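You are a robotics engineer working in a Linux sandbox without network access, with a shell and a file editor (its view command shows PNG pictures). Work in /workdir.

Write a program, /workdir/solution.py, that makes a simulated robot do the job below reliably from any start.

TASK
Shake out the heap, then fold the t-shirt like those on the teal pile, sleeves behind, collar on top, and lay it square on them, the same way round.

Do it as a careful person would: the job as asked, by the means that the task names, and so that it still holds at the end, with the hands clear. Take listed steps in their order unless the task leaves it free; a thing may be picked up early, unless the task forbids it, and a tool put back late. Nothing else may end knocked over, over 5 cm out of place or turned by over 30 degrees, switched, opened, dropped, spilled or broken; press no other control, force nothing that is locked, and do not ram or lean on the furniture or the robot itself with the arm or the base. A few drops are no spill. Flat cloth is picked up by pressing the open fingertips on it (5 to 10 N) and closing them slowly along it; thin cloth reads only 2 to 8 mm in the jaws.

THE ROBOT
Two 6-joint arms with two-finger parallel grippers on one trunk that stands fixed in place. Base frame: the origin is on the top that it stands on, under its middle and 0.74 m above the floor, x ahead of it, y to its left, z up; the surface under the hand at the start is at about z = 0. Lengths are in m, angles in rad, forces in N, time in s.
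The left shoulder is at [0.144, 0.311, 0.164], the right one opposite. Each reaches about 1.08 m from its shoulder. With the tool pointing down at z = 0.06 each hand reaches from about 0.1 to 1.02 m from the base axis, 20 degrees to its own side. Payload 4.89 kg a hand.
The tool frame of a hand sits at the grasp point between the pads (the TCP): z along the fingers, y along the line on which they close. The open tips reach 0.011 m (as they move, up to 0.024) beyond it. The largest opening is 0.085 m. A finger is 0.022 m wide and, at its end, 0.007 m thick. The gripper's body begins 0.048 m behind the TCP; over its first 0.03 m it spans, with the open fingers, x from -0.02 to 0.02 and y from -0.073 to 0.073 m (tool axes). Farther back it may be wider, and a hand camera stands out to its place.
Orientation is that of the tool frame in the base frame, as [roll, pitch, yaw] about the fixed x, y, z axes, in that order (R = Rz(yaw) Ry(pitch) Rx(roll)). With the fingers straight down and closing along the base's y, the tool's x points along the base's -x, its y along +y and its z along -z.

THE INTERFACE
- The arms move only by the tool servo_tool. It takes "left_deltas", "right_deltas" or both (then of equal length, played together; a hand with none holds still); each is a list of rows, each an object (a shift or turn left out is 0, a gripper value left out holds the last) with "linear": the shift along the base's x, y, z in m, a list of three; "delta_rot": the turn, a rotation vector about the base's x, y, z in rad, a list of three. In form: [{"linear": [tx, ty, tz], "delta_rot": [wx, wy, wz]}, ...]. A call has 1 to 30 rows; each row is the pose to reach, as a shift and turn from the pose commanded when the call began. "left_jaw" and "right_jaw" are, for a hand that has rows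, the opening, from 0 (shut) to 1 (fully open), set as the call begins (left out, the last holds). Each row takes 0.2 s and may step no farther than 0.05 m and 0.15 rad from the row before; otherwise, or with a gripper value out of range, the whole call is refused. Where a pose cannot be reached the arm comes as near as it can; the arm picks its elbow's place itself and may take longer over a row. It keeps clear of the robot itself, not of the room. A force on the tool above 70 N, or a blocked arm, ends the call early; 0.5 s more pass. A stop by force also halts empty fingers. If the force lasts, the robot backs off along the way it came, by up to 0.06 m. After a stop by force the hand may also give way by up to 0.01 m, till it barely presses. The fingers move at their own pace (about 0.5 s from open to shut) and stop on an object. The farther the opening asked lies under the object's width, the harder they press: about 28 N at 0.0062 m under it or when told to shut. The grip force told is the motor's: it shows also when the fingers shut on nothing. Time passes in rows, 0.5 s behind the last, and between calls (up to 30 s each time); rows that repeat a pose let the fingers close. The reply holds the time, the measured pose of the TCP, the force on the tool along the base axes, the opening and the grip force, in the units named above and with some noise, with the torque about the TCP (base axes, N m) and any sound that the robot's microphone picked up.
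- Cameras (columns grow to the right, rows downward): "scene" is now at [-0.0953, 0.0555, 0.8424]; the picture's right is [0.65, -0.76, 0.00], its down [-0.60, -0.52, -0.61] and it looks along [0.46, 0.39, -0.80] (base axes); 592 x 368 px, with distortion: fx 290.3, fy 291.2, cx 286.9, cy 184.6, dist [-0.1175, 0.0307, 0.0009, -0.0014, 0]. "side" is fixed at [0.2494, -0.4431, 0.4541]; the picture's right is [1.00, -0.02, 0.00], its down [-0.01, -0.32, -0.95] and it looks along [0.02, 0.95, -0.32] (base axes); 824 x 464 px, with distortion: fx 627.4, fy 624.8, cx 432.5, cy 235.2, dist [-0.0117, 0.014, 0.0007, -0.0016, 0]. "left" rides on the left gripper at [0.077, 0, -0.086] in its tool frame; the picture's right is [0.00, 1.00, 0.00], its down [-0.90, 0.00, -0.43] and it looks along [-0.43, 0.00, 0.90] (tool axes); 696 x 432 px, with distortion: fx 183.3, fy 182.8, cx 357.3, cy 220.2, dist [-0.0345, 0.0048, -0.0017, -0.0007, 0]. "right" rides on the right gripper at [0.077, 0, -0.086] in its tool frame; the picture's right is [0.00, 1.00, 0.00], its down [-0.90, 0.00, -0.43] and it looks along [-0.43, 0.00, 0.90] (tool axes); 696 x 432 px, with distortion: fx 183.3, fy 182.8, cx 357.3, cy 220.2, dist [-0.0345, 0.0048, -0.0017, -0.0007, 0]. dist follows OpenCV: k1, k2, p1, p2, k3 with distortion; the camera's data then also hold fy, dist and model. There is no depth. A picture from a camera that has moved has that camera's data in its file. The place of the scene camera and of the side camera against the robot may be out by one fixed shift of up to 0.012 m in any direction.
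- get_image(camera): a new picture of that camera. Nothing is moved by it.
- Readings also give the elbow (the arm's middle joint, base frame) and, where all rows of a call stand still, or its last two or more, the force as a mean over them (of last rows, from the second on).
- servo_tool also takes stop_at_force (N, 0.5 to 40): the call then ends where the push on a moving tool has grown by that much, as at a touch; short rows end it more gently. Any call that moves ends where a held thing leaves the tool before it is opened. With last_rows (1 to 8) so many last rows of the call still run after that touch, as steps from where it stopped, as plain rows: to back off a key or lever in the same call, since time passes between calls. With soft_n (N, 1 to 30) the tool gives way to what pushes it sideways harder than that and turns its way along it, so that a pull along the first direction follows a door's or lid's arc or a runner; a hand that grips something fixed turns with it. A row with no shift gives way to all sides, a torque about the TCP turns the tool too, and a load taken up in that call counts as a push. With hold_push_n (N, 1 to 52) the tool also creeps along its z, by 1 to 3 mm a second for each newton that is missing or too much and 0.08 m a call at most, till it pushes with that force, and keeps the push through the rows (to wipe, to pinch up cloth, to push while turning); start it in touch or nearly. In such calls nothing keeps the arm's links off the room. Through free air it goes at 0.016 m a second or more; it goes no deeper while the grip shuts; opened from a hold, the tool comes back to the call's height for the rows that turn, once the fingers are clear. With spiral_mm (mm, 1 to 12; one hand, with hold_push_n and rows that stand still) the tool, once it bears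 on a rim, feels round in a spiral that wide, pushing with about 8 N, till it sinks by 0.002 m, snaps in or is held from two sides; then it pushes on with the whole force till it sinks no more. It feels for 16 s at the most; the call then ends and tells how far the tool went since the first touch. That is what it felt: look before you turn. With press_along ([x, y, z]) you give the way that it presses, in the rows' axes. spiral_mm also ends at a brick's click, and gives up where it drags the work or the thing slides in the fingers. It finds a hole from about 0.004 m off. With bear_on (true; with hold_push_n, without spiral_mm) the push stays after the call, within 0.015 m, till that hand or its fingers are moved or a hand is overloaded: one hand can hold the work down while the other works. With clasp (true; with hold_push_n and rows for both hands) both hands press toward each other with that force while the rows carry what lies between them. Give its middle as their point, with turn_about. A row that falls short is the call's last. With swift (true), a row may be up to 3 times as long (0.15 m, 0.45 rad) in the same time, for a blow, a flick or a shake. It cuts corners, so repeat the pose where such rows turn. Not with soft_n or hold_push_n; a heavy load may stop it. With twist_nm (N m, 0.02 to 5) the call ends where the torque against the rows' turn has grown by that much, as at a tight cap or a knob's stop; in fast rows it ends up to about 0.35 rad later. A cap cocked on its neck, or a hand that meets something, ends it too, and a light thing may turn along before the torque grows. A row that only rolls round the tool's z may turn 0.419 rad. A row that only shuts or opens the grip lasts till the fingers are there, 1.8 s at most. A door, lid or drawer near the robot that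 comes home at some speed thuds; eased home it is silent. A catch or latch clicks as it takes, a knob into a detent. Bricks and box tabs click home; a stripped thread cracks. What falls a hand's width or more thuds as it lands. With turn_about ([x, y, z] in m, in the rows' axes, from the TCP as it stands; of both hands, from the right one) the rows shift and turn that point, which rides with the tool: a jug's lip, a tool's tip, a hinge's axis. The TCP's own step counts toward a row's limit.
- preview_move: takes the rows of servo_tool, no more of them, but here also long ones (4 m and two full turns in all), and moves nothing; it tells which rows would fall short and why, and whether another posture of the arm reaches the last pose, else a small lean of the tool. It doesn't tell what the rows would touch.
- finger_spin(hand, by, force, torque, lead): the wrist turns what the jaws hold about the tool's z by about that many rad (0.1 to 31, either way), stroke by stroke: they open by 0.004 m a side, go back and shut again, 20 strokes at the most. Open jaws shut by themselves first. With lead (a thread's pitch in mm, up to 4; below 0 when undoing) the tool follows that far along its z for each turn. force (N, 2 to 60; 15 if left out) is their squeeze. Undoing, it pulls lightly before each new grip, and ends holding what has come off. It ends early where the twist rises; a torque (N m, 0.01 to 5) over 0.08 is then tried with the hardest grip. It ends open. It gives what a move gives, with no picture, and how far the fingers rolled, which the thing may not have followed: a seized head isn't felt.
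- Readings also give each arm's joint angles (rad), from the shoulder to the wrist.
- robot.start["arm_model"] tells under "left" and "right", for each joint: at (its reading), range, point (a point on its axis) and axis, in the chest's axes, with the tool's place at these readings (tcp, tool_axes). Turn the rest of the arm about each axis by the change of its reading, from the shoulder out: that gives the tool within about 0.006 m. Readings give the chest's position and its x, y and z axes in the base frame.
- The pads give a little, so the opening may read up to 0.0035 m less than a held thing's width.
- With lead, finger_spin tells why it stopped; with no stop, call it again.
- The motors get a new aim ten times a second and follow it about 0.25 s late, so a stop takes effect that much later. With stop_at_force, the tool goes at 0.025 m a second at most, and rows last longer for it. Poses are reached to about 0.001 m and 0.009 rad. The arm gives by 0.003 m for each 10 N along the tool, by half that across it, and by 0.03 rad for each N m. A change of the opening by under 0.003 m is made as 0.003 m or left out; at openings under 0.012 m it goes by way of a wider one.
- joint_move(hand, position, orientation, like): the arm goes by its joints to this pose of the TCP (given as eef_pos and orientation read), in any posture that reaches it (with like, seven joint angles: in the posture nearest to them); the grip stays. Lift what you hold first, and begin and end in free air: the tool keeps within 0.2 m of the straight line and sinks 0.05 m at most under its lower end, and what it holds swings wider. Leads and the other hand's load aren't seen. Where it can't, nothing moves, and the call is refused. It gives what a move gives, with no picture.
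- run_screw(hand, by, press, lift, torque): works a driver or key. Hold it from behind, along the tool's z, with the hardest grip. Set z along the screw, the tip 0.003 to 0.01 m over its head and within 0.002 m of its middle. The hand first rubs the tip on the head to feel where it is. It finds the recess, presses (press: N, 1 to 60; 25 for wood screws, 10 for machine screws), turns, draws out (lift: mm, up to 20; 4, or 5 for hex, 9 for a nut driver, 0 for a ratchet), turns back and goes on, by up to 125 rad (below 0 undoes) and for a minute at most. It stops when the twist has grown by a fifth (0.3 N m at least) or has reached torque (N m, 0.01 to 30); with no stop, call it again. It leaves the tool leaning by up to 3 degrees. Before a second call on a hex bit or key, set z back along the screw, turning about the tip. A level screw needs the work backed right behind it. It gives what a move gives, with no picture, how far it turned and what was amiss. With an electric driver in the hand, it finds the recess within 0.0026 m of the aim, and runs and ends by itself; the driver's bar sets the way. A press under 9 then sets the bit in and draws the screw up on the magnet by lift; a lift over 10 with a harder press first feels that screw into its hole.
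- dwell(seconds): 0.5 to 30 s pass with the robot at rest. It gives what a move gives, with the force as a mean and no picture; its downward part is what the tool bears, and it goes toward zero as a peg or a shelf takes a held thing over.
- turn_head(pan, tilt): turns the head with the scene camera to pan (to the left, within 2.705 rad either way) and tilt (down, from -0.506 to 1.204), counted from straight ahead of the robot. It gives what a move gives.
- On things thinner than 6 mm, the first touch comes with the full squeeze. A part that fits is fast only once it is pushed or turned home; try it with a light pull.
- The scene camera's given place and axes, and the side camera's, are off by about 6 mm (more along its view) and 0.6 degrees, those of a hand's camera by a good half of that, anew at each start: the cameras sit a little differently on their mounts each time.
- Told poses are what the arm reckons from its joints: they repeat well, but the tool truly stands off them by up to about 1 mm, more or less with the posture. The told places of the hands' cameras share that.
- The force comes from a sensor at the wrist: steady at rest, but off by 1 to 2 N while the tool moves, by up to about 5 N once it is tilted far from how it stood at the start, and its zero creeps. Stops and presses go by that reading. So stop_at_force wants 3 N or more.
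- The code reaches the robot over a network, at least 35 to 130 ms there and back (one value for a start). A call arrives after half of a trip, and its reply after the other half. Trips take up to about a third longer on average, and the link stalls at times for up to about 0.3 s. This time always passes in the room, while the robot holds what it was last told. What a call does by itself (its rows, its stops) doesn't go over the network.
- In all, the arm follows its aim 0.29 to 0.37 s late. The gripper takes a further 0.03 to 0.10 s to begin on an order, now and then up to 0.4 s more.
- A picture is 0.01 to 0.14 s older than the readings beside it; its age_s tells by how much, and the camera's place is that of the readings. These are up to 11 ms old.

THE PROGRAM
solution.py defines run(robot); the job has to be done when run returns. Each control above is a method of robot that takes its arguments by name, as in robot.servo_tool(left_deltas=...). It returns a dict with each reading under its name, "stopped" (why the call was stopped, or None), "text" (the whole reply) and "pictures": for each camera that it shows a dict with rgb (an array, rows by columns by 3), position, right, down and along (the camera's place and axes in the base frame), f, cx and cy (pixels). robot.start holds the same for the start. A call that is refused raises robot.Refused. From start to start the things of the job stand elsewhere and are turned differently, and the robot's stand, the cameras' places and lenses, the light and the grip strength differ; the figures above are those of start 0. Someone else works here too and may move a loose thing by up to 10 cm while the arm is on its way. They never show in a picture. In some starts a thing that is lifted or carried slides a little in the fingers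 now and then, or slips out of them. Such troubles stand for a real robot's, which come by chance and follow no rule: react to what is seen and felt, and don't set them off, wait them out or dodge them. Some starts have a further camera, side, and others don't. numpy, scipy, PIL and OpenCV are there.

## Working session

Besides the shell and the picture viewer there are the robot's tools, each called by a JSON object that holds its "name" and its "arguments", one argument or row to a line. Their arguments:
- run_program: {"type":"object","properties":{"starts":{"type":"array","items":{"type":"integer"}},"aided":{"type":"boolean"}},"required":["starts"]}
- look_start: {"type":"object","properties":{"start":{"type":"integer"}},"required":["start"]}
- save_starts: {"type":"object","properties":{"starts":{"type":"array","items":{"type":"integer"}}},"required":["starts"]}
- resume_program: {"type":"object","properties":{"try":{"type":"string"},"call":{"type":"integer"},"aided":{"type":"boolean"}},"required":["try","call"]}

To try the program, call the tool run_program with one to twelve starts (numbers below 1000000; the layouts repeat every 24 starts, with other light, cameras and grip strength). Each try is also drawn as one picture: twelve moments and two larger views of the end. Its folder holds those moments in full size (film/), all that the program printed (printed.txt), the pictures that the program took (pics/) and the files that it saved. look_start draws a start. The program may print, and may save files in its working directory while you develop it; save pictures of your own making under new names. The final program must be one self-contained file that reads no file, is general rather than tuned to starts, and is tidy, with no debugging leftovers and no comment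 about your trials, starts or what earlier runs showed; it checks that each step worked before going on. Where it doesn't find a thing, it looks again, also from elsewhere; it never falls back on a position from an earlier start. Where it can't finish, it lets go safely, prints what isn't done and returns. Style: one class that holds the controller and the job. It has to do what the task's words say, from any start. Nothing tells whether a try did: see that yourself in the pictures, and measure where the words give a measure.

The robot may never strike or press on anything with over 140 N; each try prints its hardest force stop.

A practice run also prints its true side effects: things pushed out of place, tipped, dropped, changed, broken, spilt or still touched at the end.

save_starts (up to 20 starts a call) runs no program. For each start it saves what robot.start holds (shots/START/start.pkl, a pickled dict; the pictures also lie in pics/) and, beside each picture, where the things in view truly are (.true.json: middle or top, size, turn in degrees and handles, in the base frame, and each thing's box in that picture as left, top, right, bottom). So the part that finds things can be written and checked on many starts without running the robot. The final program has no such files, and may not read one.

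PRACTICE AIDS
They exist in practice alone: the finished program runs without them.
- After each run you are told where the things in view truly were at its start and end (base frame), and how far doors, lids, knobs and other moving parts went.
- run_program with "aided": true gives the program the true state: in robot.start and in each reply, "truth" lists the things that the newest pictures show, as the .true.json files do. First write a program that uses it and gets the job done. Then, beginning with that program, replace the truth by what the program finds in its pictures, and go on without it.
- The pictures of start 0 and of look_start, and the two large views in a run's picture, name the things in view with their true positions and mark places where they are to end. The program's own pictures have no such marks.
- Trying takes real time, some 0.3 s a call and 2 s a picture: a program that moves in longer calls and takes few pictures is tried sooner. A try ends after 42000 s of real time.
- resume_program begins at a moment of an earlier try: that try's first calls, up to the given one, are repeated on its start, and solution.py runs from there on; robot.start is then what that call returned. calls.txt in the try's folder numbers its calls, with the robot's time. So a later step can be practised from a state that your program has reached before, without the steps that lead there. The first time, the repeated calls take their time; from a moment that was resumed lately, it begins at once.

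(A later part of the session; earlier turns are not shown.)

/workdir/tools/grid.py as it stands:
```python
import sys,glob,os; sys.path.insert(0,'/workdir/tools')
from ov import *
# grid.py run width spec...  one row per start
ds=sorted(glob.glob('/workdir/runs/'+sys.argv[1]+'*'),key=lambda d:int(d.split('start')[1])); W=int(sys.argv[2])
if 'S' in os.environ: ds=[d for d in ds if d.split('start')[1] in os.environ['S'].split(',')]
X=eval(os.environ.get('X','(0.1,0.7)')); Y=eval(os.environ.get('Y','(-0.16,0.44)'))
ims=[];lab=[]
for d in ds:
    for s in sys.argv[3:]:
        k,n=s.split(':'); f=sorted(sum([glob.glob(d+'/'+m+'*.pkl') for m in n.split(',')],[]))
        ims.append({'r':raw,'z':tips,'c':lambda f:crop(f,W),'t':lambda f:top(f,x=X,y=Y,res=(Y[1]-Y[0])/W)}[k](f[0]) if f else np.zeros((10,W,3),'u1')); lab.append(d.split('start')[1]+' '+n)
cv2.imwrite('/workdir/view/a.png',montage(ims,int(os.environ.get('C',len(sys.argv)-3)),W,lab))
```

View /workdir/view/b.png

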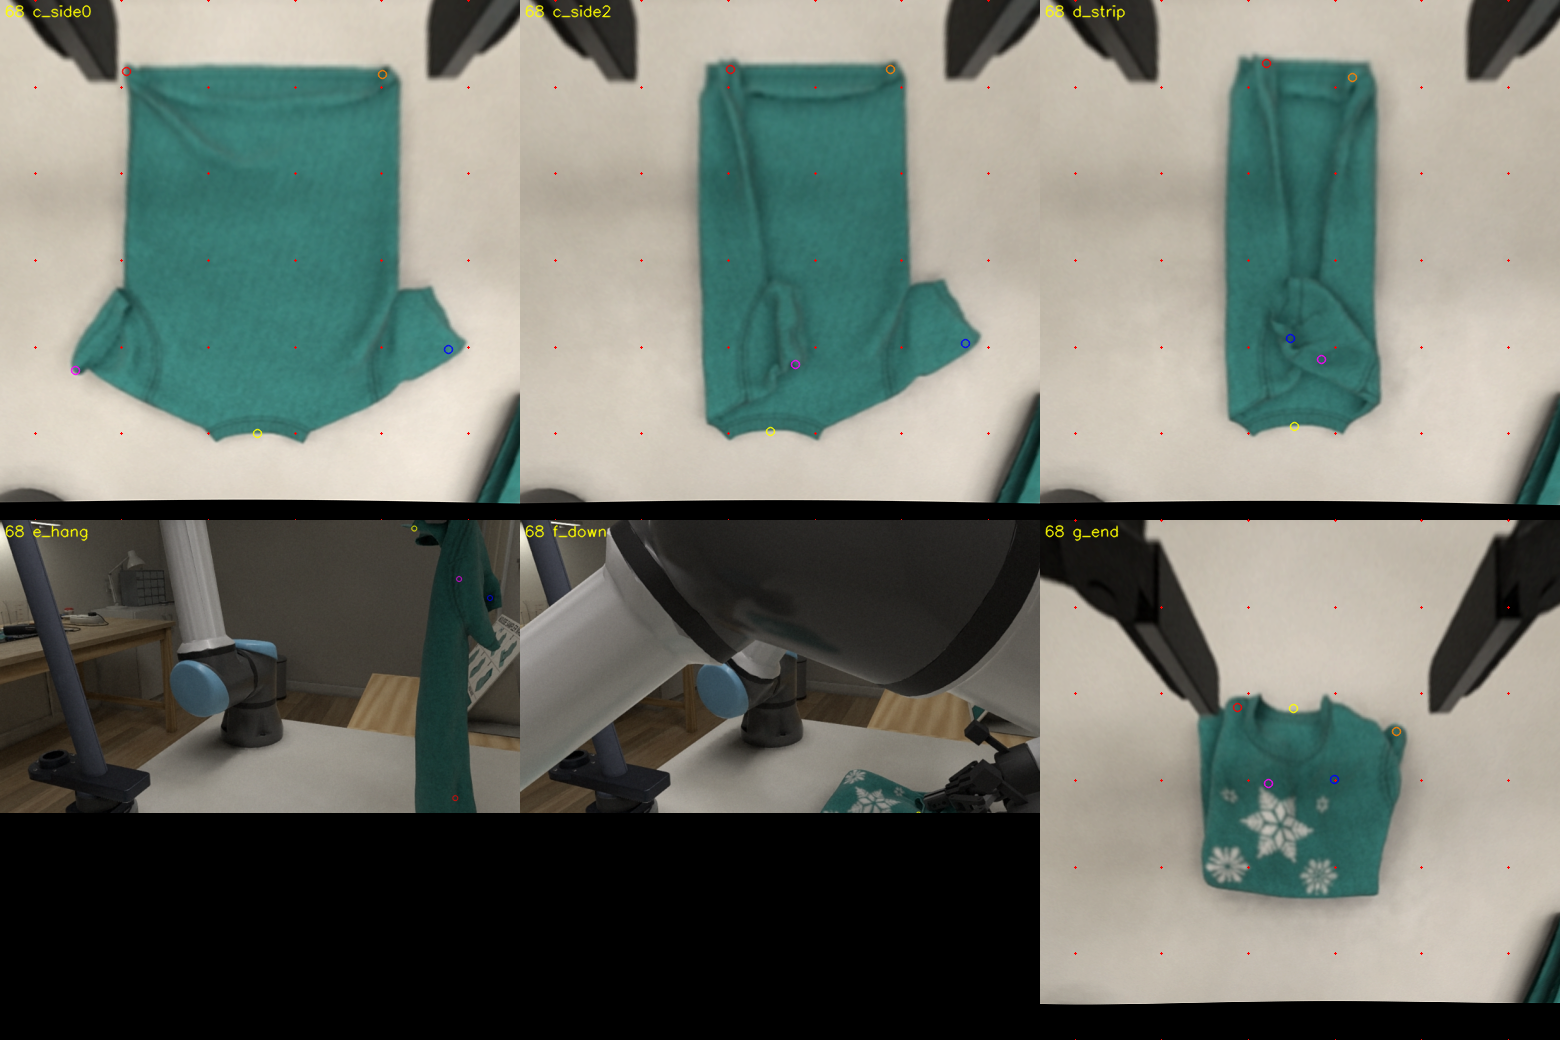

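View /workdir/view/a.png

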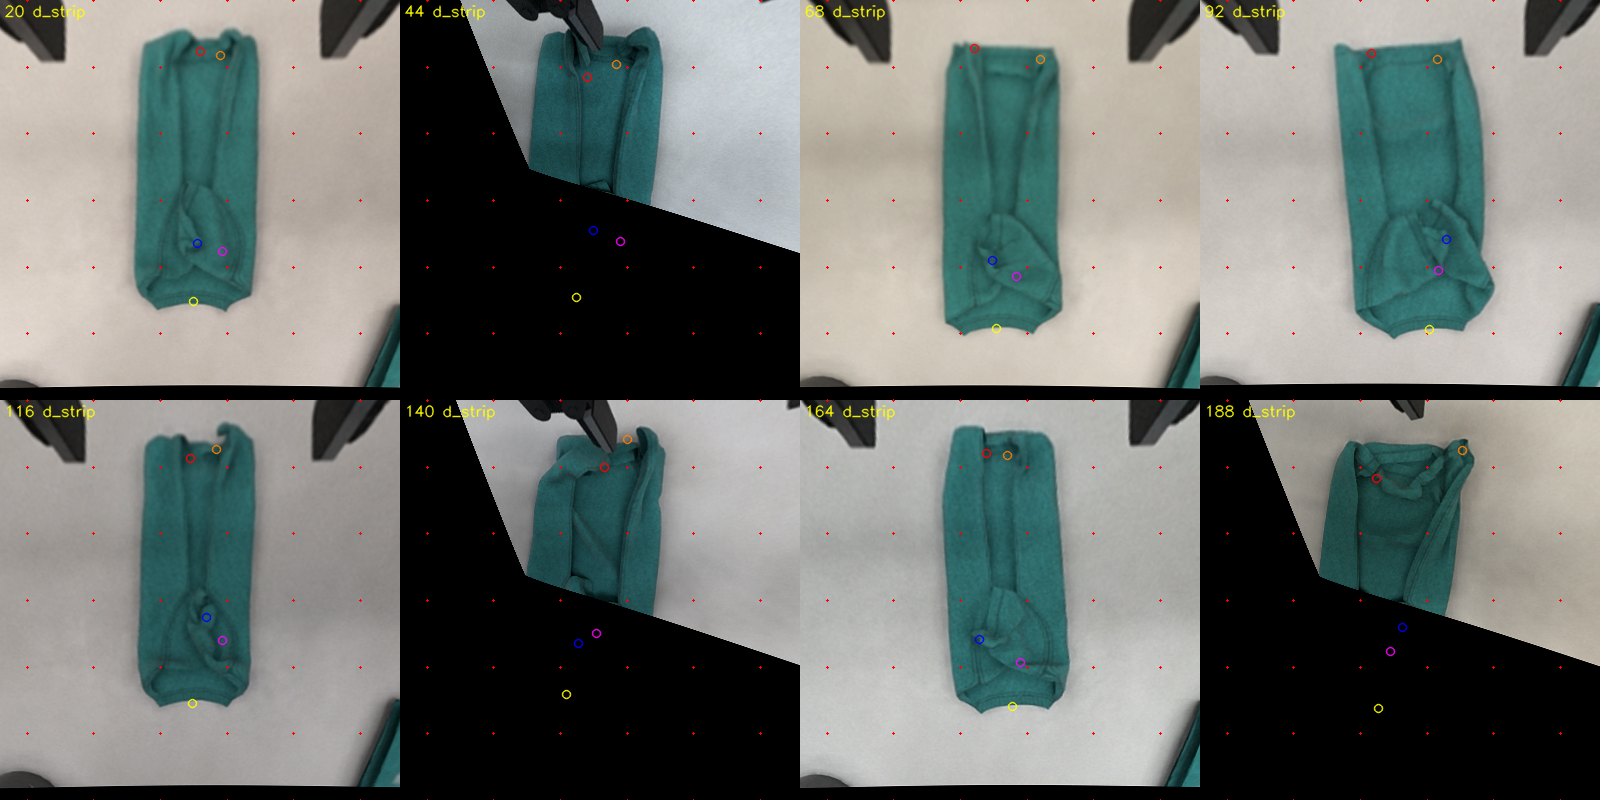

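```bash
cd /workdir && for d in runs/018_*; do echo $d; grep PINCH $d/log.txt | sed 's/np.float64//g'; done; C=4 tools/py tools/grid.py 018 400 t:c_side0; for d in runs/021_*; do echo $d $(grep PINCH $d/log.txt | sed 's/PINCH//'); done
```

```text
runs/018_start116
PINCH 0 0 {'left': (0.0043, (0.0)), 'right': (0.006, (0.0))}
PINCH 0 0 {'left': (0.0032, (0.15)), 'right': (0.0079, (0.0))}
PINCH 0 0 {'left': (0.006, (0.0)), 'right': (0.0076, (0.0))}
PINCH 0 0 {'left': (0.0084, (0.0)), 'right': (0.0067, (0.0))}
PINCH 0 0 {'left': (0.0084, (0.15)), 'right': (0.0076, (0.0))}
runs/018_start140
PINCH 0 0 {'left': (0.0032, (-0.2)), 'right': (0.004, (-0.48))}
PINCH 0 0 {'left': (0.0068, (0.15)), 'right': (0.004, (0.0))}
PINCH 0 0 {'left': (0.004, (0.0)), 'right': (0.0024, (0.0))}
PINCH 0 0 {'left': (0.0068, (0.0)), 'right': (0.0068, (0.0))}
PINCH 0 0 {'left': (0.0076, (0.0)), 'right': (0.0072, (0.0))}
PINCH 0 0 {'left': (0.004, (0.0)), 'right': (0.0064, (0.0))}
runs/018_start164
PINCH 0 1 {'left': (0.0035, (0.0)), 'right': (0.0052, (0.0))}
PINCH 0 1 {'left': (0.0064, (0.15)), 'right': (0.0067, (0.0))}
PINCH 0 1 {'left': (0.0061, (0.0)), 'right': (0.0041, (0.0))}
PINCH 0 1 {'left': (0.0084, (0.0)), 'right': (0.0087, (0.0))}
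PINCH 0 1 {'left': (0.0, (0.3)), 'right': (0.0, (0.0))}
PINCH 1 1 {'left': (0.0, (0.3)), 'right': (0.0, (0.0))}
PINCH 2 1 {'left': (0.0, (0.3)), 'right': (0.0, (0.0))}
runs/018_start188
PINCH 0 1 {'left': (0.0003, (-0.2)), 'right': (0.0024, (-0.48))}
PINCH 1 1 {'left': (0.002, (-0.2))}
PINCH 0 1 {'left': (0.0053, (0.15)), 'right': (0.0053, (0.0))}
PINCH 0 1 {'left': (0.0077, (0.0)), 'right': (0.0048, (0.0))}
PINCH 0 1 {'left': (0.0041, (0.0)), 'right': (0.0044, (0.0))}
PINCH 0 1 {'left': (0.0053, (0.15)), 'right': (0.0027, (-0.3))}
runs/018_start20
PINCH 0 0 {'left': (0.0044, (0.0)), 'right': (0.0065, (0.0))}
PINCH 0 0 {'left': (0.0047, (0.15)), 'right': (0.004, (0.0))}
PINCH 0 0 {'left': (0.0072, (0.0)), 'right': (0.0036, (0.0))}
PINCH 0 0 {'left': (0.0065, (0.15)), 'right': (0.0072, (0.0))}
runs/018_start44
PINCH 0 0 {'left': (0.0028, (-0.2)), 'right': (0.0048, (-0.48))}
PINCH 0 0 {'left': (0.0032, (0.0)), 'right': (0.0072, (0.0))}
PINCH 0 0 {'left': (0.0072, (0.0)), 'right': (0.002, (0.0))}
PINCH 0 0 {'left': (0.0064, (0.0)), 'right': (0.0044, (0.0))}
runs/018_start68
PINCH 0 1 {'left': (0.0025, (0.0)), 'right': (0.0025, (0.0))}
PINCH 0 1 {'left': (0.0047, (0.3)), 'right': (0.0053, (0.0))}
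PINCH 0 1 {'left': (0.0056, (0.0)), 'right': (0.0053, (0.0))}
PINCH 0 1 {'left': (0.0043, (0.15)), 'right': (0.0025, (-0.3))}
runs/018_start92
PINCH 0 1 {'left': (0.0017, (-0.05)), 'right': (0.0037, (-0.48))}
PINCH 0 1 {'left': (0.002, (0.3)), 'right': (0.002, (0.0))}
PINCH 0 1 {'left': (0.0041, (0.0)), 'right': (0.0031, (0.0))}
PINCH 0 1 {'left': (0.0037, (0.0)), 'right': (0.0048, (0.0))}
PINCH 0 1 {'left': (0.0048, (0.0)), 'right': (0.0041, (0.0))}
runs/021_start0 shake_out [0.0068, 0.0043]
runs/021_start1 shake_out [0.0063, 0.0041]
runs/021_start10 shake_out [0.0087, 0.0031]
runs/021_start11 shake_out [0.0053, 0.0046] lay_out [0.0011, 0.0019]
runs/021_start12 shake_out [0.0057, 0.0036]
runs/021_start13 shake_out [0.0043, 0.0043]
runs/021_start17 shake_out [0.0055, 0.0053] lay_out [0.0024, 0.0017] fold_sides [0.0043, 0.0043]
runs/021_start2 shake_out [0.006, 0.0056] lay_out [0.0019, 0.0016] fold_sides [0.0048, 0.0072] fold_sides [0.0067, 0.006]
runs/021_start20 shake_out [0.0061, 0.0044] lay_out [0.0072, 0.0036] fold_sides [0.0072, 0.0072] fold_sides [0.0029, 0.004] fold_in_half [0.0044, 0.0044] stack [0.0051, 0.0036]
runs/021_start22 shake_out [0.0044, 0.0068]
runs/021_start3 shake_out [0.0039, 0.0021] lay_out [0.0045, 0.0036]
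runs/021_start5 shake_out [0.0048, 0.006]
```

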